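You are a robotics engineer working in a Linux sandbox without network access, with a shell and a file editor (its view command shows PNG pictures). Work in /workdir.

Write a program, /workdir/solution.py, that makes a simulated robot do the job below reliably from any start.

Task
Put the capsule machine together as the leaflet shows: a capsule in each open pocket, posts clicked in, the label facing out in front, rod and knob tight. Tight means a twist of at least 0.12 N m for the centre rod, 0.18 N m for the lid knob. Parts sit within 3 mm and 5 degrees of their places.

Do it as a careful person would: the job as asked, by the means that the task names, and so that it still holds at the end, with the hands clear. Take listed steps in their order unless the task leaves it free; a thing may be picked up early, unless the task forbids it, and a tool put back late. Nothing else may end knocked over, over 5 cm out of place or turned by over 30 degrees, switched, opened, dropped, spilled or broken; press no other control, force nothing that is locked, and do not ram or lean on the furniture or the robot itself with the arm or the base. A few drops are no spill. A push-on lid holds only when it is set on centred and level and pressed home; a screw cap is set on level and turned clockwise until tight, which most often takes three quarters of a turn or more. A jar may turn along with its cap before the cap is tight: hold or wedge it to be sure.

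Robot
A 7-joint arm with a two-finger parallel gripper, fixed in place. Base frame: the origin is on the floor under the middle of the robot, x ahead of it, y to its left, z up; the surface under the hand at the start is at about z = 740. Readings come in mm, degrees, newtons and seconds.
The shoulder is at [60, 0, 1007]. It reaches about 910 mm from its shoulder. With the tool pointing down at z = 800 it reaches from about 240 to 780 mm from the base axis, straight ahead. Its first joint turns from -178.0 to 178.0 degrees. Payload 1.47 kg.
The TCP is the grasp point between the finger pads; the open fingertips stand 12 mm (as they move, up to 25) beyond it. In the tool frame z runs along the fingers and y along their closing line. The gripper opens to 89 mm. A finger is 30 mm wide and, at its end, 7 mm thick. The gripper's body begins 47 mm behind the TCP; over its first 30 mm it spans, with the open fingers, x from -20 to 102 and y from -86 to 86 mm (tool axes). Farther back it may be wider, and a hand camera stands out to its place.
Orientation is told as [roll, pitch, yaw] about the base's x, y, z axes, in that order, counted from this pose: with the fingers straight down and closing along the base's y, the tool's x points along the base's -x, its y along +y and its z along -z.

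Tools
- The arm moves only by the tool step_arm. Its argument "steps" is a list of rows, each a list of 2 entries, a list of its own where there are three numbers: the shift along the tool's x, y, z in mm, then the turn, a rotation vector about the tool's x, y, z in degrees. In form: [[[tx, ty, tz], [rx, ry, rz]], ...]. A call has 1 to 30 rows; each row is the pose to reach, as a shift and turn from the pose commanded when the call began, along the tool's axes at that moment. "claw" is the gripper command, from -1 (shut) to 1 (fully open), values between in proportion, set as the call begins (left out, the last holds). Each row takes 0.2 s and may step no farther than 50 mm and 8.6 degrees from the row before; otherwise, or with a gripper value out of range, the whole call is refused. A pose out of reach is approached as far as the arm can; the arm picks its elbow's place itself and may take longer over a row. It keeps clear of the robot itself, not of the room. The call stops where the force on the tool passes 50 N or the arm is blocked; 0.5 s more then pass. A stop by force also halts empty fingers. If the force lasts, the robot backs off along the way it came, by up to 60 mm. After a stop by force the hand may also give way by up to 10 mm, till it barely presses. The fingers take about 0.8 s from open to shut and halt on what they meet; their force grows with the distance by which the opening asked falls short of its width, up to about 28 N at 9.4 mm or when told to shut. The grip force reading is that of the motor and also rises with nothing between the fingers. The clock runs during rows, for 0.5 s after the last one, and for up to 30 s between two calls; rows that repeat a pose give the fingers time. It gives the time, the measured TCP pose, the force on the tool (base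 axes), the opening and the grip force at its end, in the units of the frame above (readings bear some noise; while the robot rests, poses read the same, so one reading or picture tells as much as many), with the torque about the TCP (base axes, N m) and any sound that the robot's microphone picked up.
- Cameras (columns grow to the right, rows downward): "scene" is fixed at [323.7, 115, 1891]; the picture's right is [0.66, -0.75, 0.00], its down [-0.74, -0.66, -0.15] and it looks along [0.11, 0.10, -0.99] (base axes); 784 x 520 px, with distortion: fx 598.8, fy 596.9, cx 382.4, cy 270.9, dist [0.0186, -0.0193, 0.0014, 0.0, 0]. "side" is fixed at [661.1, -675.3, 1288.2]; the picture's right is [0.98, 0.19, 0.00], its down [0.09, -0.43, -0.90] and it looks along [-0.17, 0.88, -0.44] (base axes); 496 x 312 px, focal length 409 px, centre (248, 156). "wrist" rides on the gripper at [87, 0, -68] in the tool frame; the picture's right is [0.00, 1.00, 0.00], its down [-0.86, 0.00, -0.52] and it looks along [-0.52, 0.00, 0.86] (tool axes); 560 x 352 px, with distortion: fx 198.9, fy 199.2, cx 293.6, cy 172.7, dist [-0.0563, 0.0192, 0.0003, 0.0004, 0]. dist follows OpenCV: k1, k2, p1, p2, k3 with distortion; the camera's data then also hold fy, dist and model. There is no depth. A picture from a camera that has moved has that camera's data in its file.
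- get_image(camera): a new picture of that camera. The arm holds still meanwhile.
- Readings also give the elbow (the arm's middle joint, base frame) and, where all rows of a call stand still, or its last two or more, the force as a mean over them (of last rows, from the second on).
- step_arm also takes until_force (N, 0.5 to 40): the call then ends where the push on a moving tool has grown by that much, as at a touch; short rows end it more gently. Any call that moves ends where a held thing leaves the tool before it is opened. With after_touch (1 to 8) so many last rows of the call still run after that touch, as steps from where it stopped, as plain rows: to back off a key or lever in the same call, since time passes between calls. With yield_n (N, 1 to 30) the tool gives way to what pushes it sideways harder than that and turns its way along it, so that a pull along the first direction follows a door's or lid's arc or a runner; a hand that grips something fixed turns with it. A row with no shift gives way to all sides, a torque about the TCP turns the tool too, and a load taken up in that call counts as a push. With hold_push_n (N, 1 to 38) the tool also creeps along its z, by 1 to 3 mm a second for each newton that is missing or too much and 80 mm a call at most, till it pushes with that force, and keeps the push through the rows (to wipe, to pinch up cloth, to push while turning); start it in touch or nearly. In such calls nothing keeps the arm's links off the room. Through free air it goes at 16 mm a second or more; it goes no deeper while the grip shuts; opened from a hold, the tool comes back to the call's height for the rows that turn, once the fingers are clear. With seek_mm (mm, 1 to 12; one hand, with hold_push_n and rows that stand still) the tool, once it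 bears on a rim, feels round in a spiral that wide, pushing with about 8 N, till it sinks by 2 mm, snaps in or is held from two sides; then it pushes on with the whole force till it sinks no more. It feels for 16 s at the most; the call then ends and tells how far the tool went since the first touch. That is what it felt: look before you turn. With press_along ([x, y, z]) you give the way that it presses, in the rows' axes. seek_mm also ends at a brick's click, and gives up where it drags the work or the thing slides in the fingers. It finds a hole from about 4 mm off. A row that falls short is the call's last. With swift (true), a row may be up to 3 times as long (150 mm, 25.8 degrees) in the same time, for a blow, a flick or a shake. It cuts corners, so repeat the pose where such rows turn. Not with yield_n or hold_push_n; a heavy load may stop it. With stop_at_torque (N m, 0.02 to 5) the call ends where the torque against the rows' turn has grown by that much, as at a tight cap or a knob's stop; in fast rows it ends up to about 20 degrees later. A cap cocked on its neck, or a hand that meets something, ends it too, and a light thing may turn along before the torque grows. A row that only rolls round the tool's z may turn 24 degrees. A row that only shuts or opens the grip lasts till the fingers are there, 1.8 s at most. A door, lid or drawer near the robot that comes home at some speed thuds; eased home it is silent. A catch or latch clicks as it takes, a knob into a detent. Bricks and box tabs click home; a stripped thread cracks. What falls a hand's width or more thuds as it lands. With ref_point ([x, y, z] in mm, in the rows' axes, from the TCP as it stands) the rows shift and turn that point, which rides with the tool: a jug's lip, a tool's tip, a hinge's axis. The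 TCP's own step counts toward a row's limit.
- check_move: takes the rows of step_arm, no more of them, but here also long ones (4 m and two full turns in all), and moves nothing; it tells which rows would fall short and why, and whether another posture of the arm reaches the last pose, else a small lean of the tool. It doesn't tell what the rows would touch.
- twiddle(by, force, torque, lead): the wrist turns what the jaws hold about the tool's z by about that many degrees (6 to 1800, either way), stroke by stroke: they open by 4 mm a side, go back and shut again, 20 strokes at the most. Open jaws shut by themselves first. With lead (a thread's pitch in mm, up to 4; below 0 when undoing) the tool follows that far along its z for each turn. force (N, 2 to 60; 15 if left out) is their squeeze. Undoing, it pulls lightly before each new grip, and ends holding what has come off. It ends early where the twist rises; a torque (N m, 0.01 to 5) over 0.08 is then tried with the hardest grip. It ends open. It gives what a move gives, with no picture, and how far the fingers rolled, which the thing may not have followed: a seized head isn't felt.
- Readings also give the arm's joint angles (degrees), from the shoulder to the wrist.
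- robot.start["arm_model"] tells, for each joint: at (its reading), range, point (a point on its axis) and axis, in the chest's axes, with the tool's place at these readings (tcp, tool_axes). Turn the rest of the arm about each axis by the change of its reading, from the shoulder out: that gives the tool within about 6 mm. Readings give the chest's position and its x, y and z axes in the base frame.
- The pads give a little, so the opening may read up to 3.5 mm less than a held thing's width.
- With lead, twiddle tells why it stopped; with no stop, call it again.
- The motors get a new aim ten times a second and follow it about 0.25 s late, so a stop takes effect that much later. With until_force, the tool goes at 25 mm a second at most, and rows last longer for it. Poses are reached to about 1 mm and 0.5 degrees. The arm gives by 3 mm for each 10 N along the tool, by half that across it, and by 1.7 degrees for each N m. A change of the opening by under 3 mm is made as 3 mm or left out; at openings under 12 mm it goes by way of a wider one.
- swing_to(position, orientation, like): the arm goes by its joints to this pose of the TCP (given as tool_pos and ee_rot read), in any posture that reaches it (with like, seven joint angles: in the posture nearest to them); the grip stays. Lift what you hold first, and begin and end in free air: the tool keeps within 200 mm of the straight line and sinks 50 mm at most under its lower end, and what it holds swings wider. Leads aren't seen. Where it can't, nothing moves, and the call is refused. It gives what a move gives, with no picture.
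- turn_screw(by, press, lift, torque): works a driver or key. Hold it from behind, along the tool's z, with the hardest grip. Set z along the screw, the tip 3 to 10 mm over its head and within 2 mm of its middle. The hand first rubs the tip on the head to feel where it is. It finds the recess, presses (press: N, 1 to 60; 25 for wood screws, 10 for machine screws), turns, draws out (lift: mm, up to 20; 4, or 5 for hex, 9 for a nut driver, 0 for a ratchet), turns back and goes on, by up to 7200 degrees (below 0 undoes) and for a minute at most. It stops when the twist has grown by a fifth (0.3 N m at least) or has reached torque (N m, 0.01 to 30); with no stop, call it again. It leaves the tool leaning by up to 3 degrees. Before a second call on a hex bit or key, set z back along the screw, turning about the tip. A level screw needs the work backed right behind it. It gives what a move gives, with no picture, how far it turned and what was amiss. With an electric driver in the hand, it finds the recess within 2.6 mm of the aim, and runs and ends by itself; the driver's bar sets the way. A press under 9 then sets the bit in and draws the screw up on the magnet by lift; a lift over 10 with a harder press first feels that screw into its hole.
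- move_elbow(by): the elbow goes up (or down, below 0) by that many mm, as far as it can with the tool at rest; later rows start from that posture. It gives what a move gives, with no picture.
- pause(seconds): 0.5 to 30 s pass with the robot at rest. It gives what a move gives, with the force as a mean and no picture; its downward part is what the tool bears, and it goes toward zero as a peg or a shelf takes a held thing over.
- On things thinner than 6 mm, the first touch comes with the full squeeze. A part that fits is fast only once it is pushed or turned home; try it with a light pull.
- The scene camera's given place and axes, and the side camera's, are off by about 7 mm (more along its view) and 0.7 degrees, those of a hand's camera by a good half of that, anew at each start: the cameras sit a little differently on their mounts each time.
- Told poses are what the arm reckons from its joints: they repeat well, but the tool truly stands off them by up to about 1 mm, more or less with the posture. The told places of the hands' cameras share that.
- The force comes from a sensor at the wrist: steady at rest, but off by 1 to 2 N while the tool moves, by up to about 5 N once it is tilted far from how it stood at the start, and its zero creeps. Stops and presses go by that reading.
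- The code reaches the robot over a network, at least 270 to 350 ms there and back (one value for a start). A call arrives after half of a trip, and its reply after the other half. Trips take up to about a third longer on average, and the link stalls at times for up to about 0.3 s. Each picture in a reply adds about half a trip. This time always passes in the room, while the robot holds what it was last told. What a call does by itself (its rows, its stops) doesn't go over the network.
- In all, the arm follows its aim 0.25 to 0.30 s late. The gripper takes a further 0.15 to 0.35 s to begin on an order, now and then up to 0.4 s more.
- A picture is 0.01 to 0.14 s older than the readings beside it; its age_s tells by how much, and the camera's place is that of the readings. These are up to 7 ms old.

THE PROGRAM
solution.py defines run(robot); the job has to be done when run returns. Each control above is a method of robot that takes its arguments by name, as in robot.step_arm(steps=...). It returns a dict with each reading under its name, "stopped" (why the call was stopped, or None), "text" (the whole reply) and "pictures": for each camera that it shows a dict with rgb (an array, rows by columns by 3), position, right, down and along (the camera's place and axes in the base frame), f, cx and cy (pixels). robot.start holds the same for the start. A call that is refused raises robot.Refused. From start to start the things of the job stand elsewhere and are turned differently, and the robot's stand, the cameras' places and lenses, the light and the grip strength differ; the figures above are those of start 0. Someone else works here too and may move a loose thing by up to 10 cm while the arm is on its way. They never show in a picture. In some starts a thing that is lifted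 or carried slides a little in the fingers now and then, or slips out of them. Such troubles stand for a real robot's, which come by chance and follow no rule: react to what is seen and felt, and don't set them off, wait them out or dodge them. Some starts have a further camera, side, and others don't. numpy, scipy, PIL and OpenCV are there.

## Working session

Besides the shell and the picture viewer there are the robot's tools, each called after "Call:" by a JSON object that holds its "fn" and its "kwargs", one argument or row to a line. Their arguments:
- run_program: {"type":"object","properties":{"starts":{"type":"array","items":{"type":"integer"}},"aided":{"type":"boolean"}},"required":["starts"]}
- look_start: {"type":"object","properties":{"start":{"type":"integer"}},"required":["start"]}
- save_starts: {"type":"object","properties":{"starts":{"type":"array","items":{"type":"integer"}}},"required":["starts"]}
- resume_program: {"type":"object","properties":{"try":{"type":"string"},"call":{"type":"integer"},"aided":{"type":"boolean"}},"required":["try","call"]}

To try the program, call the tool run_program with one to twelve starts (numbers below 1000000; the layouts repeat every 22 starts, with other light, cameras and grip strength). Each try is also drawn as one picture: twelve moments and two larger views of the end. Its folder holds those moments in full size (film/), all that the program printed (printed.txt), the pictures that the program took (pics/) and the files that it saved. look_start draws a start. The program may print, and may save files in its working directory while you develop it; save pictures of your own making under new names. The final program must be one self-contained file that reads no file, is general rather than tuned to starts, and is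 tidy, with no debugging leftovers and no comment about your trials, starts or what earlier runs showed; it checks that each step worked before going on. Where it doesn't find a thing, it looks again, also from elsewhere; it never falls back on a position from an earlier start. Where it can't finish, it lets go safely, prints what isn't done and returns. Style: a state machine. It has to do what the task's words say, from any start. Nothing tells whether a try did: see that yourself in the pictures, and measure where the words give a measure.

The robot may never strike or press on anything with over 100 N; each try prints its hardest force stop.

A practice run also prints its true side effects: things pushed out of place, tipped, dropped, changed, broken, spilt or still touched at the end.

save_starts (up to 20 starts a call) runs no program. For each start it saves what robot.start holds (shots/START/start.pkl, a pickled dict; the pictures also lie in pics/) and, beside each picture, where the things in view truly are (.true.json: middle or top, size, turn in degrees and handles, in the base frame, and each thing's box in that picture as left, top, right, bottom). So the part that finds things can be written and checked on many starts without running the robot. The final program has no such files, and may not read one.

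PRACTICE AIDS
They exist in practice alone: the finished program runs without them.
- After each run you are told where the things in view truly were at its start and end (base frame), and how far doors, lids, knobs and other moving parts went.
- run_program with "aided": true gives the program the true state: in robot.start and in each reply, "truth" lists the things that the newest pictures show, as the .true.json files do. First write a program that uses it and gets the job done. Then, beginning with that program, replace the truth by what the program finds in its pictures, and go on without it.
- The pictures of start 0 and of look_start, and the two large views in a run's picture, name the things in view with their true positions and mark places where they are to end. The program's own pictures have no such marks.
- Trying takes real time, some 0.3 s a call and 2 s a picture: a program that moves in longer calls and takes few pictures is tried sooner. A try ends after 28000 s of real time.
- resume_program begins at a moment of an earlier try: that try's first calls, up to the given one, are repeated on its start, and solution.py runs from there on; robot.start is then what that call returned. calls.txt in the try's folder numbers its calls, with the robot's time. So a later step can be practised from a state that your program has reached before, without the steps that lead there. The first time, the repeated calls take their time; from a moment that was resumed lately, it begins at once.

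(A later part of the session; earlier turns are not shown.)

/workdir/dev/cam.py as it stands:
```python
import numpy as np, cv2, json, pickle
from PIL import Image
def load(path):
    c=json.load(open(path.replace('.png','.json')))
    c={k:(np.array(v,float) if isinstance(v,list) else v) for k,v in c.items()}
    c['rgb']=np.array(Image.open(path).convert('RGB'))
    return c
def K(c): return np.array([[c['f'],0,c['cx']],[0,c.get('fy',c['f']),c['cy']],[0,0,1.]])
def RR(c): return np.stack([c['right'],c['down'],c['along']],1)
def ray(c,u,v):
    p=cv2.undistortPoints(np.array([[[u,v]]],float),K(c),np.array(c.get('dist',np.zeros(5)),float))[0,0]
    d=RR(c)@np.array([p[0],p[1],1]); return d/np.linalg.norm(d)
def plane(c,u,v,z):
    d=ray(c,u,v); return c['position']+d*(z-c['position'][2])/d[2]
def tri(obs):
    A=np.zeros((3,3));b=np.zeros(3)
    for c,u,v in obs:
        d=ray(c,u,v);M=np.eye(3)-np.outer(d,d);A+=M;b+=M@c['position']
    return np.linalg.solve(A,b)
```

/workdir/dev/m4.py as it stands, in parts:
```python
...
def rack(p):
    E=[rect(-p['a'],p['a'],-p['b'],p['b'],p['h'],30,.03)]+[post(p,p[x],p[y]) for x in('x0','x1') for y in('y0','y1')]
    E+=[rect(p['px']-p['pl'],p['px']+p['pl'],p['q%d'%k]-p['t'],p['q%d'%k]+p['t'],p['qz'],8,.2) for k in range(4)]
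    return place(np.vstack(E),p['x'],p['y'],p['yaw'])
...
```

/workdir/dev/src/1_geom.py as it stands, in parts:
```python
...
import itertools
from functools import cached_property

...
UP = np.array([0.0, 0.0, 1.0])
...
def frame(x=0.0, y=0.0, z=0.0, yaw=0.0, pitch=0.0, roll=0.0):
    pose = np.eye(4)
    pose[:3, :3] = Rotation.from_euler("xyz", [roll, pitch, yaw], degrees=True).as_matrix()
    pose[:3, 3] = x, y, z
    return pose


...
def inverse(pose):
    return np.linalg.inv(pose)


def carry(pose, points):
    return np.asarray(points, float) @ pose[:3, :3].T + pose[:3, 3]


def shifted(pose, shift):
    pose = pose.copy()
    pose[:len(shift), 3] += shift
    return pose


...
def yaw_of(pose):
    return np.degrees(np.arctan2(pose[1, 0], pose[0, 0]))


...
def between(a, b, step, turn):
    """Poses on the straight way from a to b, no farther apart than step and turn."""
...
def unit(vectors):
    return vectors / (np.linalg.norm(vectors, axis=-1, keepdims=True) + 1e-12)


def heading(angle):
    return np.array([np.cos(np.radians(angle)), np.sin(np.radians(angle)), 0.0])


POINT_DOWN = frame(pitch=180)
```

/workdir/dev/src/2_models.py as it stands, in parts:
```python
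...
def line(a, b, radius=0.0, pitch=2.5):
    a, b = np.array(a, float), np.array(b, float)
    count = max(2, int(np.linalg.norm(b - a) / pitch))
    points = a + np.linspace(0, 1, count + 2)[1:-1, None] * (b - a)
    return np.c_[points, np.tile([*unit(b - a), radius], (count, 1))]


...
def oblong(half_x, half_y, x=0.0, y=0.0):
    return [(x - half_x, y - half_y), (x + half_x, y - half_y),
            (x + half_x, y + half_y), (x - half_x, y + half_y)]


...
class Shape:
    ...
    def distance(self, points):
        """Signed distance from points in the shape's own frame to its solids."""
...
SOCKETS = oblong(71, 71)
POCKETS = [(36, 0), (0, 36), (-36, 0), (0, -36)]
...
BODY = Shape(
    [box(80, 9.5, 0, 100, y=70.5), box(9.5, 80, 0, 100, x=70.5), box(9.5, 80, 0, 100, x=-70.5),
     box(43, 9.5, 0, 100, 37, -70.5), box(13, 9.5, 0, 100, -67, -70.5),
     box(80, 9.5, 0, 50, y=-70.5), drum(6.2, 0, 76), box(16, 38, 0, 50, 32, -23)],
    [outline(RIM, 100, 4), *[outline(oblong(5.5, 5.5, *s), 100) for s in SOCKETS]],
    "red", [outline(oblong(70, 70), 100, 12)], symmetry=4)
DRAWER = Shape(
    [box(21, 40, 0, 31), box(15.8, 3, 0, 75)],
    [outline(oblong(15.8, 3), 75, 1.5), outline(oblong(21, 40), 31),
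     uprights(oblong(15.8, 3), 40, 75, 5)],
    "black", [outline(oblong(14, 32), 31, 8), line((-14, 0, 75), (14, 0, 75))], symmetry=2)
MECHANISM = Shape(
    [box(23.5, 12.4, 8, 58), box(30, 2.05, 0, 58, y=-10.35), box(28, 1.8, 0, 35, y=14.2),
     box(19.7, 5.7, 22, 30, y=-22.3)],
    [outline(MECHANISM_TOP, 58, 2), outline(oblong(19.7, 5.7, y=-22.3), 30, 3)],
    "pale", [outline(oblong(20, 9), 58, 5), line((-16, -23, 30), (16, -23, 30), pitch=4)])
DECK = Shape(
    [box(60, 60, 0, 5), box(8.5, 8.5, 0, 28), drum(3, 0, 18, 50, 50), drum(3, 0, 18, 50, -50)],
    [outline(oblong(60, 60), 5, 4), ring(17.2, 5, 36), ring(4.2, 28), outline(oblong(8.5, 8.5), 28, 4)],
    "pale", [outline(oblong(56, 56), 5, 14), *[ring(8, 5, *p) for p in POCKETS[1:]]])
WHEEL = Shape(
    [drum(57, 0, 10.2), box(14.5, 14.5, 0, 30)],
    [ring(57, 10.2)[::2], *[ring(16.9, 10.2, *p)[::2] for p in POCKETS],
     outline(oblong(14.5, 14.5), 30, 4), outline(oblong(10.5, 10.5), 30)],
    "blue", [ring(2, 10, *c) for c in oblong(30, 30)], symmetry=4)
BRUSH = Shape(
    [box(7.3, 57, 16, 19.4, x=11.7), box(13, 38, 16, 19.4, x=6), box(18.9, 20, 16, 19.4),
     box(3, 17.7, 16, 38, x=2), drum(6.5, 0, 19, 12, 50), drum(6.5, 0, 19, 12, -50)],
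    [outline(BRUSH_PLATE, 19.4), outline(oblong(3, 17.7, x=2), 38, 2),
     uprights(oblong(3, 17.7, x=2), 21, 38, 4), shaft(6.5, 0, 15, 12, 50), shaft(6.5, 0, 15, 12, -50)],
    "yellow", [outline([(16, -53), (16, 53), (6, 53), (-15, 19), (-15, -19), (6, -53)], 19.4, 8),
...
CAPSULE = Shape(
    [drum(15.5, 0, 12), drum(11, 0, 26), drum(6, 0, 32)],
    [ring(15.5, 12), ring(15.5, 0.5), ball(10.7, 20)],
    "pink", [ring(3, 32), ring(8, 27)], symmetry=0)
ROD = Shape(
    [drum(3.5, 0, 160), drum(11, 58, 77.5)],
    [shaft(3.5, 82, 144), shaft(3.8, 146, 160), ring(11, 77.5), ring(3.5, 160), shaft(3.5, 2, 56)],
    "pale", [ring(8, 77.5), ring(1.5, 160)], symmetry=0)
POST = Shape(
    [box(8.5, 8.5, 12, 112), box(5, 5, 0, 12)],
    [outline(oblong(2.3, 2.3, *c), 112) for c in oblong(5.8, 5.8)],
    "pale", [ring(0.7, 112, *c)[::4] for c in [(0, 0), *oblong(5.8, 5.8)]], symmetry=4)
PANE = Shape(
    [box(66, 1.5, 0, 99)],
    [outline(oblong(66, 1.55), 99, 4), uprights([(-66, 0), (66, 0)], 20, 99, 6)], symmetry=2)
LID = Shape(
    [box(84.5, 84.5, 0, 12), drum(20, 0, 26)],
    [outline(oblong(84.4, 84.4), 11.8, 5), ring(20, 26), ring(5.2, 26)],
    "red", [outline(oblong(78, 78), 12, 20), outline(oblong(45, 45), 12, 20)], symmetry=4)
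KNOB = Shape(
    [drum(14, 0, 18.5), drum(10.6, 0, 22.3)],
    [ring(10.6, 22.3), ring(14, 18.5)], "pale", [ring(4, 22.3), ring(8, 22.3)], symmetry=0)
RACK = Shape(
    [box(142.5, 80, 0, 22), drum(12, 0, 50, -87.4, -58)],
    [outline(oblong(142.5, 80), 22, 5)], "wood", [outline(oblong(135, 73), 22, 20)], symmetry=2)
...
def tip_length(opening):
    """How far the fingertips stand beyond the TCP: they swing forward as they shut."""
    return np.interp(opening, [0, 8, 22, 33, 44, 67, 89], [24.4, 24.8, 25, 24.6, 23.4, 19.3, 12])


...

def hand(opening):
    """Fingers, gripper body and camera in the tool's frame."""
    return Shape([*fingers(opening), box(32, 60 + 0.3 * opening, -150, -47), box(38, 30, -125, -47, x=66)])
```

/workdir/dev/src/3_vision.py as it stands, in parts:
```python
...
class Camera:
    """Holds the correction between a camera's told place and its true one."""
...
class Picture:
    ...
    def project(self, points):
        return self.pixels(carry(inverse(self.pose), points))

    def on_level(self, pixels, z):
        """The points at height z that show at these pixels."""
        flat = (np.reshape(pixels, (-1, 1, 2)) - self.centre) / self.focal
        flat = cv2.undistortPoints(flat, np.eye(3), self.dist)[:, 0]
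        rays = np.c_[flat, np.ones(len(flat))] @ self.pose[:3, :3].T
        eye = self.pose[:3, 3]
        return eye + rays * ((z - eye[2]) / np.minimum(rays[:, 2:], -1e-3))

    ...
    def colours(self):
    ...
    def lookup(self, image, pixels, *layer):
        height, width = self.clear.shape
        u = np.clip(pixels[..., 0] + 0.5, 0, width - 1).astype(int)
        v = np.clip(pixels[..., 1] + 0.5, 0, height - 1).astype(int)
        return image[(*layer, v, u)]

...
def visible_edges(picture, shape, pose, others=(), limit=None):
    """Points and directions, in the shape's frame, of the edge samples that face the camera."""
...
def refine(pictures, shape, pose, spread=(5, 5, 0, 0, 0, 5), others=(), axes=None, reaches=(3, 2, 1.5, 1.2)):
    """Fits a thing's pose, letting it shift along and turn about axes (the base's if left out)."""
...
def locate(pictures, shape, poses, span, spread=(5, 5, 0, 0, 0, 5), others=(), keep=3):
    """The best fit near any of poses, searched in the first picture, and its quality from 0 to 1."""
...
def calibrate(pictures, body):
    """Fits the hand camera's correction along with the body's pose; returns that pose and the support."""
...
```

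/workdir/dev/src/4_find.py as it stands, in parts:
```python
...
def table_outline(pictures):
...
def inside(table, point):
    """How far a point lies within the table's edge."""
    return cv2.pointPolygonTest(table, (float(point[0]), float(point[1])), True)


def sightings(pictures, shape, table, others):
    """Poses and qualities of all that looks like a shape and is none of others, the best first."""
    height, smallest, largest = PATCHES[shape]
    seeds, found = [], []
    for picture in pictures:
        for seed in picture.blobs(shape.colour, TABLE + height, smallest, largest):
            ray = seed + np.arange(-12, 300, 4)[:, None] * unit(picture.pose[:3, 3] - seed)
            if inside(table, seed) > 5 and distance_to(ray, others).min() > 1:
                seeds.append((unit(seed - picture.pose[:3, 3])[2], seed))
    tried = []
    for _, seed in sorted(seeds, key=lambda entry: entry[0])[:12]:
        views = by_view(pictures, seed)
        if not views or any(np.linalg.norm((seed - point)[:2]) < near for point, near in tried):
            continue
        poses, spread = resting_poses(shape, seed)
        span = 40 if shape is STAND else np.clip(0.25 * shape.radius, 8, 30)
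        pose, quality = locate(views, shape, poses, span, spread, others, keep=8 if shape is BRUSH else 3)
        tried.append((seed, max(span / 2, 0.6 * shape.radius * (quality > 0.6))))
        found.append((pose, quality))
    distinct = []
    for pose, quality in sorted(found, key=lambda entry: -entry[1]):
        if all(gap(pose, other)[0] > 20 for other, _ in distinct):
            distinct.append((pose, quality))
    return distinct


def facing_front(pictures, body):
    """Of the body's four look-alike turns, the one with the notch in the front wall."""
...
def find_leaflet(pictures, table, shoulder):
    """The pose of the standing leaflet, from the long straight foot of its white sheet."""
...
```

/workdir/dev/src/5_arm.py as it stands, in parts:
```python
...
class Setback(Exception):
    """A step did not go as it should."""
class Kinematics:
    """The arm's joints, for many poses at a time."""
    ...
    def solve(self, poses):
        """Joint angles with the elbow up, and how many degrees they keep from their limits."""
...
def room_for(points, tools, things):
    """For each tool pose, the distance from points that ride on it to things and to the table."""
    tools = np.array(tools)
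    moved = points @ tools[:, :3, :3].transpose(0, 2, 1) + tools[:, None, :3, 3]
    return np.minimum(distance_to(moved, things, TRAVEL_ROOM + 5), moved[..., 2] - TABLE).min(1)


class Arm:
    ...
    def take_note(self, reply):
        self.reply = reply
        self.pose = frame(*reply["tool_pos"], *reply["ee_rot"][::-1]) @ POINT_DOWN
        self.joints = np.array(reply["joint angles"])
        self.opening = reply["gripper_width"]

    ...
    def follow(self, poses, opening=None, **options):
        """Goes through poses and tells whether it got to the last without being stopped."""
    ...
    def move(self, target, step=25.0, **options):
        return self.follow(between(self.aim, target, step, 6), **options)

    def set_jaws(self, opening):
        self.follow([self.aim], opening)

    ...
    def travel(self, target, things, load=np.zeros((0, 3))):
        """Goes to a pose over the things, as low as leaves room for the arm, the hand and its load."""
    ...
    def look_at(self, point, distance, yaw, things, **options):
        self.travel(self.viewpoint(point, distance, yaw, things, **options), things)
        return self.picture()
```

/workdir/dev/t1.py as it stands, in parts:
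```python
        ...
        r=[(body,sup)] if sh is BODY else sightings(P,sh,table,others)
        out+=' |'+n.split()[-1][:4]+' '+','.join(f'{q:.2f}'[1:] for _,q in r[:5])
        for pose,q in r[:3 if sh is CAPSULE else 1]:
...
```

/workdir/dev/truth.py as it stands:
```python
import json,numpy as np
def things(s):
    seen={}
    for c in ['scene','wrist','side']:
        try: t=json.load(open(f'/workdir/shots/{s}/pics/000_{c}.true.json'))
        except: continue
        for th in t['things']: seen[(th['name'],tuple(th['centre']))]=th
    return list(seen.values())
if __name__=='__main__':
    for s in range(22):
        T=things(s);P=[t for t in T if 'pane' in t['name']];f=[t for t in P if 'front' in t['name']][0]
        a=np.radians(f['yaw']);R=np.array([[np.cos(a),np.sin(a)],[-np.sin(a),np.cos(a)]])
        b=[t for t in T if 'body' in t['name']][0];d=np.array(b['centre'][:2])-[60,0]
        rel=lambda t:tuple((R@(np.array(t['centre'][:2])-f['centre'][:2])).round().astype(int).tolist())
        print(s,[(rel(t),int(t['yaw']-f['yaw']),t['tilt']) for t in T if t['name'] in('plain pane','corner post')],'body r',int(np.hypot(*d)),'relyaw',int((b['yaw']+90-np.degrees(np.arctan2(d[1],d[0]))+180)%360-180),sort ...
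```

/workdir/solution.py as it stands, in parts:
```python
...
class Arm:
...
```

View /workdir/m.png

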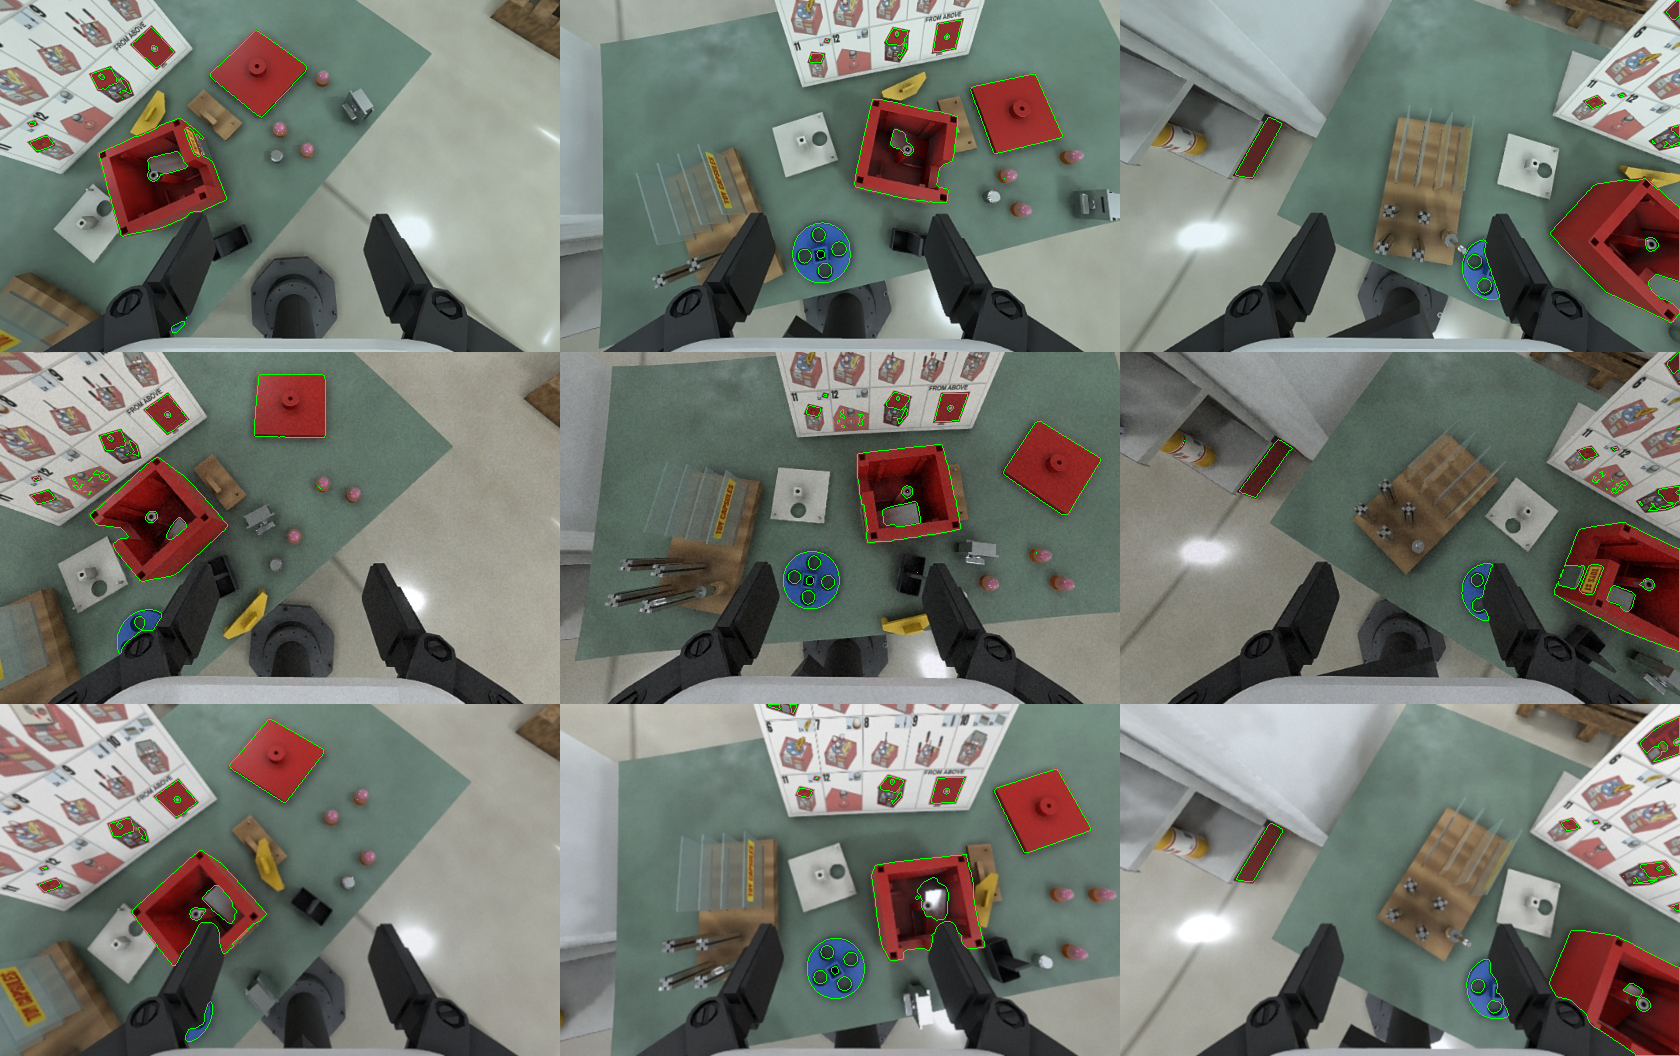

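```bash
cd /workdir/dev && sed -i "s/f'{q:.2f}'\[1:\]/f'{q*100:.0f}'/" t1.py && python3 t1.py 24 30 32
cat > src/6_plan.py <<'EOF'
# ---------------------------------------------------------------- choosing a grip

class Handling:
    """How a shape is gripped and set in."""

    def __init__(self, widths, floor, catches, draw=25, x=0.0, tilt=60):
        self.widths = widths      # the width between the jaws for each yaw of the hand, the best first
        self.floor = floor        # how low on the part the fingertips go
        self.catches = catches    # heights over its place at which it may catch on a rim
        self.draw = draw          # how far it is first lifted straight up
        self.x = x                # where its handle is
        self.tilt = tilt          # how far the hand may lean


HANDLING = {
    DRAWER: Handling({0: 6, 90: 31.6}, 52, (96, 10)),
    MECHANISM: Handling({0: 24.8}, 36, (58, 50)),
    DECK: Handling({0: 17}, 8, (24,)),
    WHEEL: Handling({0: 29}, 13, (23,)),
    BRUSH: Handling({90: 6, 270: 6, 0: 35.4, 180: 35.4}, 22, (13,), x=2.0),
    CAPSULE: Handling({0: 27}, 13.5, (10,)),
    ROD: Handling({0: 7.5}, 132, (42, 35, 7), draw=55, tilt=0),
    POST: Handling({0: 17}, 86, (12,)),
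    PANE: Handling({0: 3, 180: 3}, 75, (100,)),
    LID: Handling({yaw: 40 for yaw in range(0, 90, 15)}, 13.5, (35, 6)),
    KNOB: Handling({0: 28}, 4, (9,), tilt=0),
}


class Grip:
    def __init__(self, shape, yaw, tilt):
        handling = HANDLING[shape]
        self.width, self.tilt = handling.widths[yaw], tilt
        self.depth = shape.height - handling.floor
        self.wide, self.loose = max(self.width + 14, 19), max(self.width + 7, 14)
        inset = min(15, self.depth / 2)
        aside = (15 - inset) * min(1, abs(tilt) / 25)    # a leaning finger holds with its lower corner
        lean = heading(abs(tilt))
        height = handling.floor + inset * lean[0] + (15 - aside) * lean[1]
        self.pinch = frame(-np.sign(tilt) * aside, 0, tip_length(self.width) - inset)
        self.tool = frame(handling.x, 0, height, yaw, tilt) @ POINT_DOWN @ inverse(self.pinch)


def look_alikes(pose, symmetry):
    return [pose @ frame(yaw=turn) for turn in np.arange(0, 360, 360 / (symmetry or 24))]


def best_station(kinematics, poses, grip, opening, rise, back, things):
    """Of a part's poses, the one that leaves most room to the hand as it holds, lifts and backs off."""
    paths = np.array([[*(shifted(pose @ grip.tool, k * rise * UP) for k in (0, 0.5, 1)),
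                       *(pose @ grip.tool @ frame(z=-k * back) for k in (0.3, 0.6, 1))] for pose in poses])
    joints, margins = kinematics.solve(paths.reshape(-1, 4, 4))
    best = -np.inf, None
    for pose, path, angles, margin in zip(poses, paths, joints.reshape(-1, 6, 7), margins.reshape(-1, 6)):
        if margin.min() < 0 or np.ptp(angles[:, 6]) > 90:
            continue
        ease = 0.2 * min(margin.min(), 20) - 0.005 * abs(angles[0, 6])
        if ease + 8 > best[0]:
            room = min(room_for(hand(opening).skin, path, things).min(),
                       kinematics.room(angles, things).min() - 15, 8)
            if room > 0.5 and ease + room > best[0]:
                best = ease + room, pose
    return best


def choose_grip(kinematics, shape, sources, targets, things, most_tilt):
    """The grip, with one of sources and one of targets, that serves best at both ends."""
    handling, best = HANDLING[shape], (-np.inf, None)
    for tilt in sorted(range(-most_tilt, most_tilt + 1, 5), key=abs):
        for yaw, width in handling.widths.items():
            cost = 0.15 * abs(tilt) + 4 * (width != next(iter(handling.widths.values())))
            grip = Grip(shape, yaw, tilt)
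            if 24 - cost < best[0] or shape.distance(carry(grip.tool, hand(grip.wide).skin)).min() < 0.3:
                continue
            taking, source = best_station(kinematics, sources, grip, grip.wide, handling.draw, 60, things)
            if taking + 12 - cost > best[0]:
                giving, target = best_station(kinematics, targets, grip, grip.loose,
                                              handling.catches[0] + 10, grip.depth + 10, things)
                if taking + giving - cost > best[0]:
                    best = taking + giving - cost, (grip, source, target)
    log(f"plan score {best[0]:.1f} tilt {best[1] and best[1][0].tilt}")  #D
    return best[1]


EOF
python3 - <<'EOF'
p='/workdir/dev/src/2_models.py';s=open(p).read()
s=s.replace("def hand(opening):","@lru_cache(maxsize=64)\ndef hand(opening):")
open(p,'w').write(s)
p='/workdir/dev/src/1_geom.py';s=open(p).read()
s=s.replace("import cached_property","import cached_property, lru_cache")
open(p,'w').write(s)
p='/workdir/dev/src/4_find.py';s=open(p).read()
s=s.replace("inside(table, seed) > 5","inside(table, seed) > -15")
s=s.rstrip()+'''


def label_seen(pictures, pane):
    """How plainly a pane shows the label, and how plainly the label's print faces its -y side."""
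    points = carry(pane, line((-42, 0, 78), (42, 0, 78))[:, :3])
    shares, facing = [0.0], 0.0
    for picture in pictures:
        side = -unit(picture.pose[:3, 3] - points.mean(0)) @ pane[:3, 1]
        pixels = picture.project(points)
        if abs(side) > 0.2 and picture.lookup(picture.clear, pixels).mean() > 0.7:
            red, green, blue = picture.lookup(picture.rgb, pixels).mean(0)
            shares.append((green - blue) / (green + blue))
            facing += side * ((red - green) / (red + green) - 0.08)
    return np.mean(shares), facing


'''
open(p,'w').write(s)
EOF
cat > t3.py <<'EOF'
# offline planner feasibility on all layouts
import glob,sys,json,time,pickle
exec(''.join(open(f).read() for f in sorted(glob.glob('src/[1-6]*.py'))))
from truth import things as TT
def log(s): global LAST; LAST=s
NM={'machine body':BODY,'machine lid':LID,'capsule wheel':WHEEL,'deck plate':DECK,'brush plate':BRUSH,'coin drawer':DRAWER,'toy capsule':CAPSULE,'coin mechanism':MECHANISM}
OFF={BODY:(0,-2.5,50),MECHANISM:(0,-6.3,29)}
for s in map(int,sys.argv[1:]):
    t0=time.time();T=TT(s);K=Kinematics(pickle.load(open(f'../shots/{s}/start.pkl','rb')))
    W={}
    for t in T:
        if t['name'] in NM:
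            sh=NM[t['name']];W.setdefault(sh,[]).append(frame(*t['centre'],t['yaw'],-t['tilt'])@inverse(frame(*OFF.get(sh,(0,0,sh.height/2)))))
        if t['name']=='front pane': rack=frame(*t['centre'][:2],740,t['yaw'])@frame(-62.5,60)
    body=W[BODY][0]
    parts=[('dr',DRAWER,W[DRAWER][0],frame(-32.5,-12,4)),('me',MECHANISM,W[MECHANISM][0],frame(-30,-72.6,42)),('de',DECK,W[DECK][0],frame(z=77)),('wh',WHEEL,W[WHEEL][0],frame(z=82)),('br',BRUSH,W[BRUSH][0],frame(38,0,82))]
    parts+=[('c',CAPSULE,c,frame(*p,82)) for c,p in zip(W[CAPSULE],POCKETS[1:])]+[('rod',ROD,rack@frame(-87.4,-58,8),frame(z=69))]
    parts+=[('po',POST,rack@frame(*c,10),frame(*p,88)) for c,p in zip(oblong(27.5,27.5,-84.9,22.5),SOCKETS)]
    parts+=[('pa',PANE,rack@frame(62.5,y,8),frame(yaw=a)@frame(0,-71,100)) for y,a in zip((-57,-19,19,57),(0,90,180,270))]+[('lid',LID,W[LID][0],frame(z=194))]
    out=f'{s}'
    for i,(n,sh,pose,pl) in enumerate(parts):
        th=[(BODY,body),(RACK,rack)]+[(p[1],body@p[3]) for p in parts[:i]]+[(p[1],p[2]) for p in parts[i+1:]]
        sym=1 if n=='pa' and parts[i-1][0]=='po' else sh.symmetry
        r=choose_grip(K,sh,look_alikes(pose,sym),look_alikes(body@pl,sym),th,HANDLING[sh].tilt)
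        w=LAST.split()
        if r is None or float(w[2])<17 or r[0].tilt: out+=f' {n}:{w[2]}/{w[4]}'
    print(out,f'({time.time()-t0:.0f}s)')
EOF
python3 t3.py $(seq 0 21)
```

```text
24 q0.87 0.96 lfTrue |body 96 |lid 100 |whee 99 |plat 99,25 |rack 79 |plat 89[ -0. -28.] |stan 90,11 |draw 62 ERR4,-3,0 |caps 94,89,84 |mech 99,30,24,21,19 |knob 73,13,13 4
30 q0.76 0.85 lfTrue |body 85 |lid 98,37 |whee 100 |plat 99,26,18 |rack 75 |plat 86[ -0. -27.] |stan 90 |draw 67,32,18,15 |caps 90,88,77 |mech 97,26,25,25,25 |knob 46,31,28,25,24 5
32 q0.84 0.92 lfTrue |body 92 |lid 98,46,30 |whee 100 |plat 98,20,20 |rack 77 |plat 88[  5. -12.] |stan 91 |draw 58,11 |caps 94,93,89 |mech 90,25,23,18,15 |knob 66,18,16,8 4
0 de:20.6/15 wh:23.2/-5 br:21.0/10 c:18.4/5 lid:18.3/30 (12s)
1 de:22.9/5 wh:23.2/-5 lid:19.9/25 (11s)
2 me:-inf/None de:-inf/None wh:23.2/-5 br:15.5/-20 c:17.0/10 lid:20.7/20 (14s)
3 me:-inf/None de:22.2/5 br:12.9/40 c:17.7/5 lid:20.0/25 (13s)
4 de:22.6/5 wh:23.1/-5 br:22.8/-5 lid:19.9/25 (11s)
5 de:17.9/5 wh:22.4/-5 br:22.7/-5 lid:23.2/5 (10s)
6 de:22.1/5 wh:23.0/-5 c:17.8/10 c:18.6/5 lid:14.7/40 (14s)
7 de:22.4/5 wh:22.9/-5 br:15.4/25 c:18.5/5 lid:18.0/30 (13s)
8 de:23.1/5 br:20.8/-15 pa:22.0/5 lid:18.3/25 (13s)
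9 de:22.2/5 wh:23.1/-5 br:21.2/-15 lid:20.8/20 (12s)
10 de:22.1/5 wh:23.0/-5 br:16.4/-20 c:18.1/5 lid:18.0/30 (12s)
11 dr:16.9/20 me:18.6/-5 de:22.8/5 po:23.1/5 pa:17.0/-10 pa:17.8/15 lid:12.4/50 (14s)
12 de:22.7/5 br:20.1/-15 lid:19.9/25 (11s)
13 de:22.7/5 wh:23.0/-5 br:9.2/-55 lid:20.7/20 (10s)
14 dr:22.6/-5 de:22.1/5 wh:23.1/-5 c:17.5/-10 lid:20.9/20 (13s)
15 de:21.7/5 br:20.4/-20 c:18.0/5 pa:23.0/5 pa:22.0/10 lid:11.9/50 (12s)
16 de:19.1/-10 br:18.0/-10 lid:17.9/30 (10s)
17 de:22.1/5 wh:22.7/-5 br:17.2/-15 lid:16.5/35 (11s)
18 de:21.5/10 br:22.3/10 po:22.1/10 po:23.0/5 pa:22.9/5 pa:15.5/30 pa:23.0/5 lid:11.1/55 (14s)
19 dr:21.7/10 de:19.7/-10 br:16.2/-20 po:22.9/5 pa:15.1/25 pa:22.3/10 lid:21.5/15 (12s)
20 de:22.3/5 lid:16.0/35 (12s)
21 de:19.9/5 wh:21.5/-15 lid:19.3/25 (11s)
```

```bash
cd /workdir/dev && python3 -c "
from truth import *
for s in (2,3):
  for t in things(s):
    if t['name'] in('coin mechanism','deck plate','machine body','coin drawer'): print(s,t['name'],t['centre'],t['yaw'],t['tilt'],np.hypot(t['centre'][0]-60,t['centre'][1]).round(),np.degrees(np.arctan2(t['centre'][1],t['centre'][0]-60)).round())
"
```

```text
2 machine body [577.0, 207.0, 790.0] 20.0 0 557.0 22.0
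2 coin drawer [444.0, 101.0, 777.0] 22.0 0 397.0 15.0
2 coin mechanism [710.0, -182.0, 769.0] -154.0 0 675.0 -16.0
2 deck plate [500.0, 404.0, 754.0] -39.0 0 597.0 43.0
3 machine body [493.0, 281.0, 790.0] -45.0 0 516.0 33.0
3 coin drawer [596.0, 131.0, 777.0] -124.0 0 552.0 14.0
3 coin mechanism [444.0, 112.0, 769.0] 21.0 0 400.0 16.0
3 deck plate [332.0, 402.0, 754.0] -31.0 0 485.0 56.0
```

```bash
cd /workdir/dev && sed -i 's/MECHANISM: Handling({0: 24.8}/MECHANISM: Handling({0: 24.8, 180: 24.8}/; s/DECK: Handling({0: 17}/DECK: Handling({yaw: 17 for yaw in range(0, 360, 90)}/' src/6_plan.py && python3 - <<'EOF'
import glob
exec(''.join(open(f).read() for f in sorted(glob.glob('src/[1-6]*.py'))))
for sh in(DECK,WHEEL):
  for t in (0,5,-5):
    g=Grip(sh,0,t);p=carry(g.tool,hand(g.wide).skin);d=sh.distance(p);print(t,d.min(),p[d.argmin()],p[:,2].min(),len(p))
EOF
```

```text
0 3.2558441558441515 [-15.         -22.5          8.25584416] 8.255844155844152 1428
5 3.2548705915897003 [ 13.09746663 -22.5          8.25487059] 8.2548705915897 1428
-5 3.2548705915896967 [-13.09746663 -22.5          8.25487059] 8.254870591589697 1428
0 4.036363636363639 [-15.         -28.5         14.23636364] 14.236363636363638 1428
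5 4.031658899458886 [ 13.01479974 -28.5         14.2316589 ] 14.231658899458886 1428
-5 4.031658899458883 [-13.01479974 -28.5         14.2316589 ] 14.231658899458882 1428
```

```bash
cd /workdir/dev && python3 - <<'EOF'
import sys;sys.argv=['',4]
exec(open('t3.py').read())
for sh,z in((DECK,77),(WHEEL,82)):
  for t in (0,-5):
    g=Grip(sh,0,t)
    print(best_station(K,look_alikes(W[sh][0],4),g,g.wide,25,60,[(BODY,body)])[0],best_station(K,look_alikes(body@frame(z=z),4),g,g.loose,33,30,[(BODY,body)])[0])
EOF
```

```text
4 de:22.9/-5 wh:23.1/-5 br:22.8/-5 lid:19.9/25 (9s)
11.989700315408061 11.876978626807302
11.990879712891365 11.891831995661926
10.792299175261398 11.876979404242544
11.923209032916798 11.891289105697364
```

```bash
cd /workdir/dev && python3 - <<'EOF'
p='/workdir/dev/src/6_plan.py';s=open(p).read()
s=s.replace("cost = 0.15 * abs(tilt) + 4 *","cost = 0.15 * abs(tilt) + 2 * (tilt != 0) + 4 *")
open(p,'w').write(s)
EOF
cat > src/7_job.py <<'EOF'
# ---------------------------------------------------------------- the job

ROD_SLOT = frame(-87.4, -58, 8)
POST_SLOTS = [frame(x, y, 10) for x, y in oblong(27.5, 27.5, -84.9, 22.5)]
PANE_SLOTS = [frame(62.5, y, 8) for y in (-57, -19, 19, 57)]
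DECK_LEVEL = 77.0


class Part:
    def __init__(self, name, shape, place=None, slot=None, symmetry=None):
        self.name, self.shape = name, shape
        self.place = place    # where it belongs, in the body's frame
        self.slot = slot      # where it waits, in the rack's frame
        self.symmetry = shape.symmetry if symmetry is None else symmetry
        self.pose = None
        self.fitted = False


def leaflet_order():
    on_deck = DECK_LEVEL + 5
    return [
        Part("coin drawer", DRAWER, frame(-32.5, -12, 4)),
        Part("coin mechanism", MECHANISM, frame(-30, -72.6, 42)),
        Part("deck plate", DECK, frame(z=DECK_LEVEL)),
        Part("capsule wheel", WHEEL, frame(z=on_deck)),
        Part("brush plate", BRUSH, frame(38, 0, on_deck)),
        *[Part(f"capsule {i}", CAPSULE, frame(*POCKETS[i], on_deck)) for i in (1, 2, 3)],
        Part("centre rod", ROD, frame(z=69), ROD_SLOT),
        *[Part(f"post {i + 1}", POST, frame(*SOCKETS[i], 88), POST_SLOTS[i]) for i in range(4)],
        Part("front pane", PANE, frame(0, -71, 100), PANE_SLOTS[0], symmetry=1),
        *[Part(f"plain pane {i}", PANE, frame(yaw=90 * i) @ frame(0, -71, 100), PANE_SLOTS[i])
          for i in (1, 2, 3)],
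        Part("lid", LID, frame(z=194)),
        Part("lid knob", KNOB, frame(z=220)),
    ]


class Job:
    """The state machine. Each state is a method that returns the next one."""

    def __init__(self, robot):
        self.robot, self.arm = robot, Arm(robot)
        self.body, self.leaflet = Part("machine body", BODY), Part("leaflet", LEAFLET)
        self.rack, self.stand = Part("rack", RACK), Part("brush stand", STAND)
        self.parts = leaflet_order()
        self.part = None

    def things(self, *left_out):
        every = [self.body, self.leaflet, self.rack, self.stand, *self.parts]
        return [(p.shape, self.body.pose @ p.place if p.fitted else p.pose)
                for p in every if p.pose is not None and p not in left_out]

    def run(self):
        state = self.survey
        while state:
            try:
                state = state()
            except (Setback, self.robot.Refused) as trouble:
                print("setback:", trouble)
                state = None

    def sweep(self):
        pictures = []
        for azimuth in self.ahead + np.array([-36, 0, 36]):
            eye = self.arm.kinematics.shoulder + 450 * heading(azimuth)
            pose = frame(*eye[:2], TABLE + 430, azimuth + 180, 40) @ POINT_DOWN
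            self.arm.travel(pose @ frame(*-self.arm.camera.mount[:3, 3]), self.things())
            pictures.append(self.arm.picture())
        return pictures

    def survey(self):
        arm = self.arm
        scene = Picture(self.robot.start["pictures"]["scene"], Camera())
        green = scene.on_level(np.argwhere(scene.colours["green"])[::20, ::-1], TABLE)
        self.ahead = np.percentile(arm.kinematics.azimuth(green), [3, 97]).mean()
        pictures = self.sweep()
        self.table = table_outline(pictures)
        body, quality = sightings(pictures[1:2], BODY, self.table, [])[0]
        self.body.pose, support = calibrate(pictures, body)
        self.leaflet.pose = find_leaflet(pictures, self.table, arm.kinematics.shoulder)
        self.rack.pose = sightings(pictures, RACK, self.table, self.things())[0][0]
        self.fill_rack(pictures)
        top = carry(self.body.pose, [0, 0, 100])
        for turn in (135, 45, -45, -135):
            pictures.append(arm.look_at(top, 200, arm.kinematics.azimuth(top) + 180 + turn, self.things(),
                                        pitches=(15, 0, 30)))
        body, support = calibrate(pictures, self.body.pose)
        self.body.pose = facing_front(pictures, body)
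        log(f"calibrated {quality:.2f} {support:.2f} {show(arm.camera.correction)} body {show(self.body.pose)}")  #D
        for shape in (LID, WHEEL, DECK, BRUSH, STAND, DRAWER, CAPSULE, MECHANISM, KNOB):
            found = sightings(pictures, shape, self.table, self.things())
            for part, (pose, quality) in zip([p for p in (*self.parts, self.stand) if p.shape is shape], found):
                part.pose = pose
                log(f"{part.name} {show(pose)} q {[round(q, 2) for _, q in found[:4]]}")  #D
        return self.next_part

    def fill_rack(self, pictures):
        """Tells from the label which way the rack stands, and from that where its contents are."""
        options = [(rack, slot) for rack in look_alikes(self.rack.pose, 2) for slot in PANE_SLOTS]
        rack, slot = max(options, key=lambda option: label_seen(pictures, option[0] @ option[1])[0])
        log(f"label {[np.round(label_seen(pictures, a @ b), 2).tolist() for a, b in options]}")  #D
        facing = label_seen(pictures, rack @ slot)[1]
        slots = [slot @ frame(yaw=180 * (facing < 0)), *(s for s in PANE_SLOTS if s is not slot)]
        for pane, slot in zip((p for p in self.parts if p.shape is PANE), slots):
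            pane.slot = slot
        self.rack.pose = rack
        for part in self.parts:
            if part.slot is not None:
                part.pose = rack @ part.slot

    def next_part(self):
        checkpoint(self)  #D
        self.part = next((part for part in self.parts if not part.fitted), None)
        return self.approach if self.part else None

    def plan(self):
        part = self.part
        plan = choose_grip(self.arm.kinematics, part.shape, look_alikes(part.pose, part.symmetry),
                           look_alikes(self.body.pose @ part.place, part.symmetry), self.things(part),
                           HANDLING[part.shape].tilt)
        if plan is None:
            raise Setback("no grip")
        self.grip, part.pose, target = plan
        self.place = inverse(self.body.pose) @ target

    def approach(self):
        part, arm = self.part, self.arm
        log(f"=== {part.name}")  #D
        self.plan()
        pictures = []
        top = carry(part.pose, [0, 0, part.shape.height])
        if part.shape in (BRUSH, PANE, ROD, POST):
            yaw = yaw_of(part.pose @ self.grip.tool @ POINT_DOWN)
            side = np.sign((arm.kinematics.azimuth(top) - yaw) % 360 - 180)
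            pictures.append(arm.look_at(top, 180, yaw + 75 * side, self.things()))
        arm.travel(part.pose @ self.grip.tool @ frame(z=-self.grip.depth - 35), self.things())
        pictures.append(arm.picture())
        if part.slot is None:
            spread = ANY_WAY if part.shape is BRUSH else ON_TABLE
            turns = (-10, -5, 0, 5, 10) if part.symmetry else (0,)
            poses = [part.pose @ frame(yaw=turn) for turn in turns]
            pose, quality = locate(pictures[::-1], part.shape, poses, 10, spread, self.things(part))
        else:
            leans = (-3, 0, 3) if part.shape is PANE else (0,)
            fits = [refine(pictures, part.shape, part.pose @ frame(roll=lean), (3, 3, 0, 1, 1 * (part.shape is not PANE), 2),
                           self.things(part), part.pose, (5, 3, 2, 1.5, 1.2)) for lean in leans]
            pose, quality = max(fits, key=lambda fit: fit[1])
        if not part.symmetry:
            pose = pose @ frame(yaw=yaw_of(inverse(pose) @ part.pose))
        log(f"close q {quality:.2f} change {show(inverse(part.pose) @ pose)} at {show(pose)}", pictures, [(part.shape, pose)])  #D
        if part.slot is not None:
            held = frame(z=part.shape.height - self.grip.depth / 2)
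            pose = frame(*(pose @ held)[:3, 3], yaw_of(pose)) @ inverse(held) if part.shape is not PANE else pose
        part.pose = pose
        return self.grasp

    def grasp(self):
        part, arm, grip = self.part, self.arm, self.grip
        tool = part.pose @ grip.tool
        above = tool @ frame(z=-grip.depth - 10)
        arm.follow([*between(arm.aim, above, 8, 3), above, above], grip.wide)
        if not arm.move(tool, 5, until_force=6):
            raise Setback(f"touched {arm.reply['text']}")
        arm.set_jaws(0)
        self.held = inverse(grip.tool)
        log(f"grip w {arm.opening} F {arm.reply['ft_force']} off {show(inverse(tool) @ arm.pose)}")  #D
        log("gripped", [arm.picture()], [(part.shape, arm.pose @ self.held)])  #D
        arm.move(shifted(arm.aim, HANDLING[part.shape].draw * UP), 10)
        return self.bring

    def bring(self):
        part, arm = self.part, self.arm
        self.rise = HANDLING[part.shape].catches[0] + 10
        target = self.body.pose @ self.place @ inverse(self.held)
        arm.travel(shifted(target, self.rise * UP), self.things(part), carry(self.held, part.shape.skin))
        picture = arm.picture()
        pose, support = refine([picture], part.shape, picture.tool @ self.held, (2, 0.5, 0.5, 0.2, 1, 0.2 * (part.symmetry > 0)),
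                               self.things(part), picture.tool @ self.grip.pinch)
        body, quality = refine([picture], BODY, self.body.pose, (2, 2, 0, 0, 0, 0.5), [*self.things(part, self.body), (part.shape, pose)])
        pinch = picture.tool @ self.grip.pinch
        log(f"hover w {arm.opening} F {arm.reply['ft_force']} inhand q {support:.2f} {show(inverse(pinch) @ pose @ inverse(picture.tool @ self.held) @ pinch)} body q {quality:.2f} {show(inverse(self.body.pose) @ body)} off {show(inverse(arm.aim) @ picture.tool)}", [picture], [(part.shape, pose), (BODY, body)])  #D
        if part.shape in (DRAWER, MECHANISM, DECK, WHEEL, BRUSH, LID) and support > 0.6:
            self.held = inverse(picture.tool) @ pose
        self.target = body @ self.place @ inverse(self.held)
        return self.insert

    def insert(self):
        part, arm = self.part, self.arm
        arm.move(shifted(self.target, (self.rise - 3) * UP))
        catches = np.array([*HANDLING[part.shape].catches, 0])
        for attempt in range(3):
            heights = [arm.aim[2, 3] - self.target[2, 3]]
            while heights[-1] > -8:
                heights.append(heights[-1] - (1.5 if abs(catches - heights[-1] + 3).min() < 6 else 5))
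            arm.follow([shifted(arm.aim, (h - heights[0]) * UP) for h in heights[1:]], until_force=4)
            log(f"sunk {show(inverse(self.target @ self.held) @ arm.pose @ self.held)} F {arm.reply['ft_force']} M {arm.reply['moment']} {extra(arm.reply)}")  #D
            if arm.pose[2, 3] - self.target[2, 3] < 4 or part.shape in (ROD, KNOB) and arm.pose[2, 3] - self.target[2, 3] < 15:
                break
            arm.follow([arm.aim] * 5, hold_push_n=10, seek_mm=4, press_along=(-arm.aim[2, :3]).tolist())
            log(f"seek {show(inverse(self.target @ self.held) @ arm.pose @ self.held)} F {arm.reply['ft_force']} {extra(arm.reply)}")  #D
            if arm.pose[2, 3] - self.target[2, 3] < 4:
                break
        if part.shape is POST:
            for force in (12, 24, 36):
                arm.follow([arm.aim] * 8, hold_push_n=force, press_along=(-arm.aim[2, :3]).tolist())
                log(f"press {show(inverse(self.target @ self.held) @ arm.pose @ self.held)} F {arm.reply['ft_force']} {extra(arm.reply)}")  #D
                if "click" in arm.reply["text"]:
                    break
            arm.follow([arm.aim] * 5, hold_push_n=1, press_along=(-arm.aim[2, :3]).tolist())
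        if part.shape in (ROD, KNOB):
            for attempt in range(3):
                arm.take_note(self.robot.twiddle(by=1440, lead=1.5, torque=0.17 if part.shape is ROD else 0.25))
                arm.aim = arm.pose
                log(f"twiddle {show(inverse(self.target) @ arm.pose)} F {arm.reply['ft_force']} {extra(arm.reply)}")  #D
                if "tight" in arm.reply["text"] or arm.reply["stopped"]:
                    break
        return self.release

    def release(self):
        part, arm = self.part, self.arm
        arm.set_jaws(self.grip.loose)
        arm.move(arm.aim @ frame(z=-self.grip.depth - 20), 15)
        arm.follow([arm.aim @ frame(z=-k) for k in (10, 20, 20, 20)], WIDE_OPEN)
        part.fitted = True
        picture = arm.picture()  #D
        pose, support = refine([picture], part.shape, self.body.pose @ self.place, (2, 2, 0, 0, 0, 2), self.things(part))  #D
        log(f"placed q {support:.2f} {show(inverse(self.body.pose) @ pose)}", [picture], [(part.shape, pose)])  #D
        return self.next_part


def run(robot):
    return debug_run(robot)  #D
    Job(robot).run()
EOF
cat > debug.py <<'EOF'


# ---- debug
import pickle,re,time,traceback,base64,zlib
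SHAPES={k:v for k,v in list(globals().items()) if isinstance(v,Shape)}
NAME={id(v):k for k,v in SHAPES.items()}
class Spy:
    def __init__(s,robot): s.r=robot; s.n=0; s.clock=0; s.start=robot.start; s.Refused=robot.Refused
    def __getattr__(s,k):
        def f(**kw):
            s.n+=1; r=getattr(s.r,k)(**kw); s.clock=r.get('clock',s.clock)
            if k!='get_image':
                TRACE.append(f"{s.n} {k} { {a:(b if a!='steps' else (len(b),b[-1])) for a,b in kw.items() if a not in('like','position','orientation')} } -> t {r.get('clock')} {r.get('tool_pos')} {r.get('ee_rot')} F {r.get('ft_force')} M {r.get('moment')} w {r.get('gripper_width')} q {r.get('joint angles')} {extra(r)}")
                if 'sound' in r['text'] or (r['stopped'] and 'as was asked' not in r['stopped']): log('  ! '+k+' '+extra(r))
            return r
        return f
TRACE=[];SPY=None;EV=[]
def extra(r):
    skip=('clock','tool_pos','ee_rot','ft_force','moment','gripper_','joint angles','elbow','chest')
    return ' | '.join(l for l in r['text'].split('\n') if not l.startswith(skip)).replace('the force on the tool changed by as much as was asked','TOUCH')
def show(p):
    e=Rotation.from_matrix(p[:3,:3]).as_euler('xyz',degrees=True)
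    return '['+' '.join(f'{v:.1f}' for v in p[:3,3])+' / '+' '.join(f'{v:.1f}' for v in e)+']'
def overlay(p,fits,k=2):
    im=cv2.resize(np.clip(p.rgb*125,0,255).astype(np.uint8),None,fx=k,fy=k,interpolation=cv2.INTER_CUBIC)
    for (sh,pose),c in zip(fits,itertools.cycle([(0,255,0),(0,255,255),(255,0,255)])):
        pts=visible_edges(p,sh,pose)[0];px=p.project(carry(pose,pts));px=px[p.lookup(p.clear,px)>0]
        for u,v in (px+.5)*k-.5: im[int(round(v)),int(round(u))]=c
    return im
def log(s,pictures=(),fits=()):
    print(f'{SPY.n}@{SPY.clock:.0f} {s}'.replace('np.float64','').replace('np.float32',''))
    for p in pictures:
        n=getattr(p,'n',0)
        cv2.imwrite(f'o{n:03d}_{s.split()[0]}.jpg',overlay(p,fits)[...,::-1],[1,93,cv2.IMWRITE_JPEG_SAMPLING_FACTOR,cv2.IMWRITE_JPEG_SAMPLING_FACTOR_444])
        EV.append(dict(n=n,tag=s.split()[0],part=JOB.part and JOB.part.name,told=p.told,opening=p.opening,mount=p.camera.mount,corr=p.camera.correction,fits=[(NAME.get(id(a)),b) for a,b in fits],things=[(NAME.get(id(a)),b) for a,b in JOB.things(JOB.part)],held=getattr(JOB,'held',None),pinch=getattr(getattr(JOB,'grip',None),'pinch',None)))
_pic=Arm.picture
def _p(s):
    p=_pic(s);p.n=SPY.n;return p
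Arm.picture=_p
def checkpoint(job):
    every=[job.body,job.leaflet,job.rack,job.stand,*job.parts]
    st=dict(parts=[{k:v for k,v in vars(p).items() if k!='shape'} for p in every],job={k:v for k,v in vars(job).items() if k in('ahead','table')},kin=vars(job.arm.kinematics),cam=vars(job.arm.camera),aim=job.arm.aim,reply={k:v for k,v in job.arm.reply.items() if k not in('pictures','truth')},n=SPY.n)
    pickle.dump(st,open(f'cp{SPY.n:03d}.pkl','wb'))
    if ONLY is not None: job.parts.sort(key=lambda p: not any(o in p.name for o in ONLY))
    nxt=next((p for p in job.parts if not p.fitted),None)
    if ONLY is not None and nxt and not any(o in nxt.name for o in ONLY): raise StopIteration
def debug_run(robot):
    global SPY,JOB
    SPY=Spy(robot);t0=time.process_time()
    try:
        if RESUME:
            st=pickle.loads(zlib.decompress(base64.b64decode(RESUME)));SPY.n=st['n']
            def init(a,robot):
                a.robot=robot;a.kinematics=Kinematics.__new__(Kinematics);vars(a.kinematics).update(st['kin']);a.camera=Camera();vars(a.camera).update(st['cam']);a.take_note(st['reply']);a.aim=st['aim']
            Arm.__init__=init
            JOB=Job(SPY);vars(JOB).update(st['job'])
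            for p in [JOB.body,JOB.leaflet,JOB.rack,JOB.stand,*JOB.parts]:
                d=[d for d in st['parts'] if d['name']==p.name][0];vars(p).update({k:v for k,v in d.items() if k!='place'})
            JOB.survey=JOB.next_part
        else: JOB=Job(SPY)
        JOB.run()
    except StopIteration: pass
    except Exception: print(traceback.format_exc())
    print(f'END calls {SPY.n} clock {SPY.clock:.0f} cpu {time.process_time()-t0:.0f}')
    open('trace.txt','w').write('\n'.join(TRACE));pickle.dump(EV,open('ev.pkl','wb'))
EOF
cat > build.py <<'EOF'
# build.py [final] [only=a,b] [resume=path]
import sys,glob,base64,zlib
A=dict((a.split('=')+[1])[:2] for a in sys.argv[1:])
s='\n\n\n'.join(open(f).read().strip('\n') for f in sorted(glob.glob('/workdir/dev/src/*.py')))+'\n'
if 'final' in A: s=''.join(l for l in s.splitlines(True) if not l.rstrip().endswith('#D'))
else:
    s+=open('/workdir/dev/debug.py').read()+f"ONLY={A['only'].split(',') if 'only' in A else None}\nRESUME={base64.b64encode(zlib.compress(open(A['resume'],'rb').read())) if 'resume' in A else None}\n"
    if 'add' in A: s+=open(A['add']).read()
compile(s,'solution.py','exec');open('/workdir/solution.py','w').write(s);print(len(s.splitlines()),'lines')
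EOF
python3 build.py
```

```text
1247 lines
```

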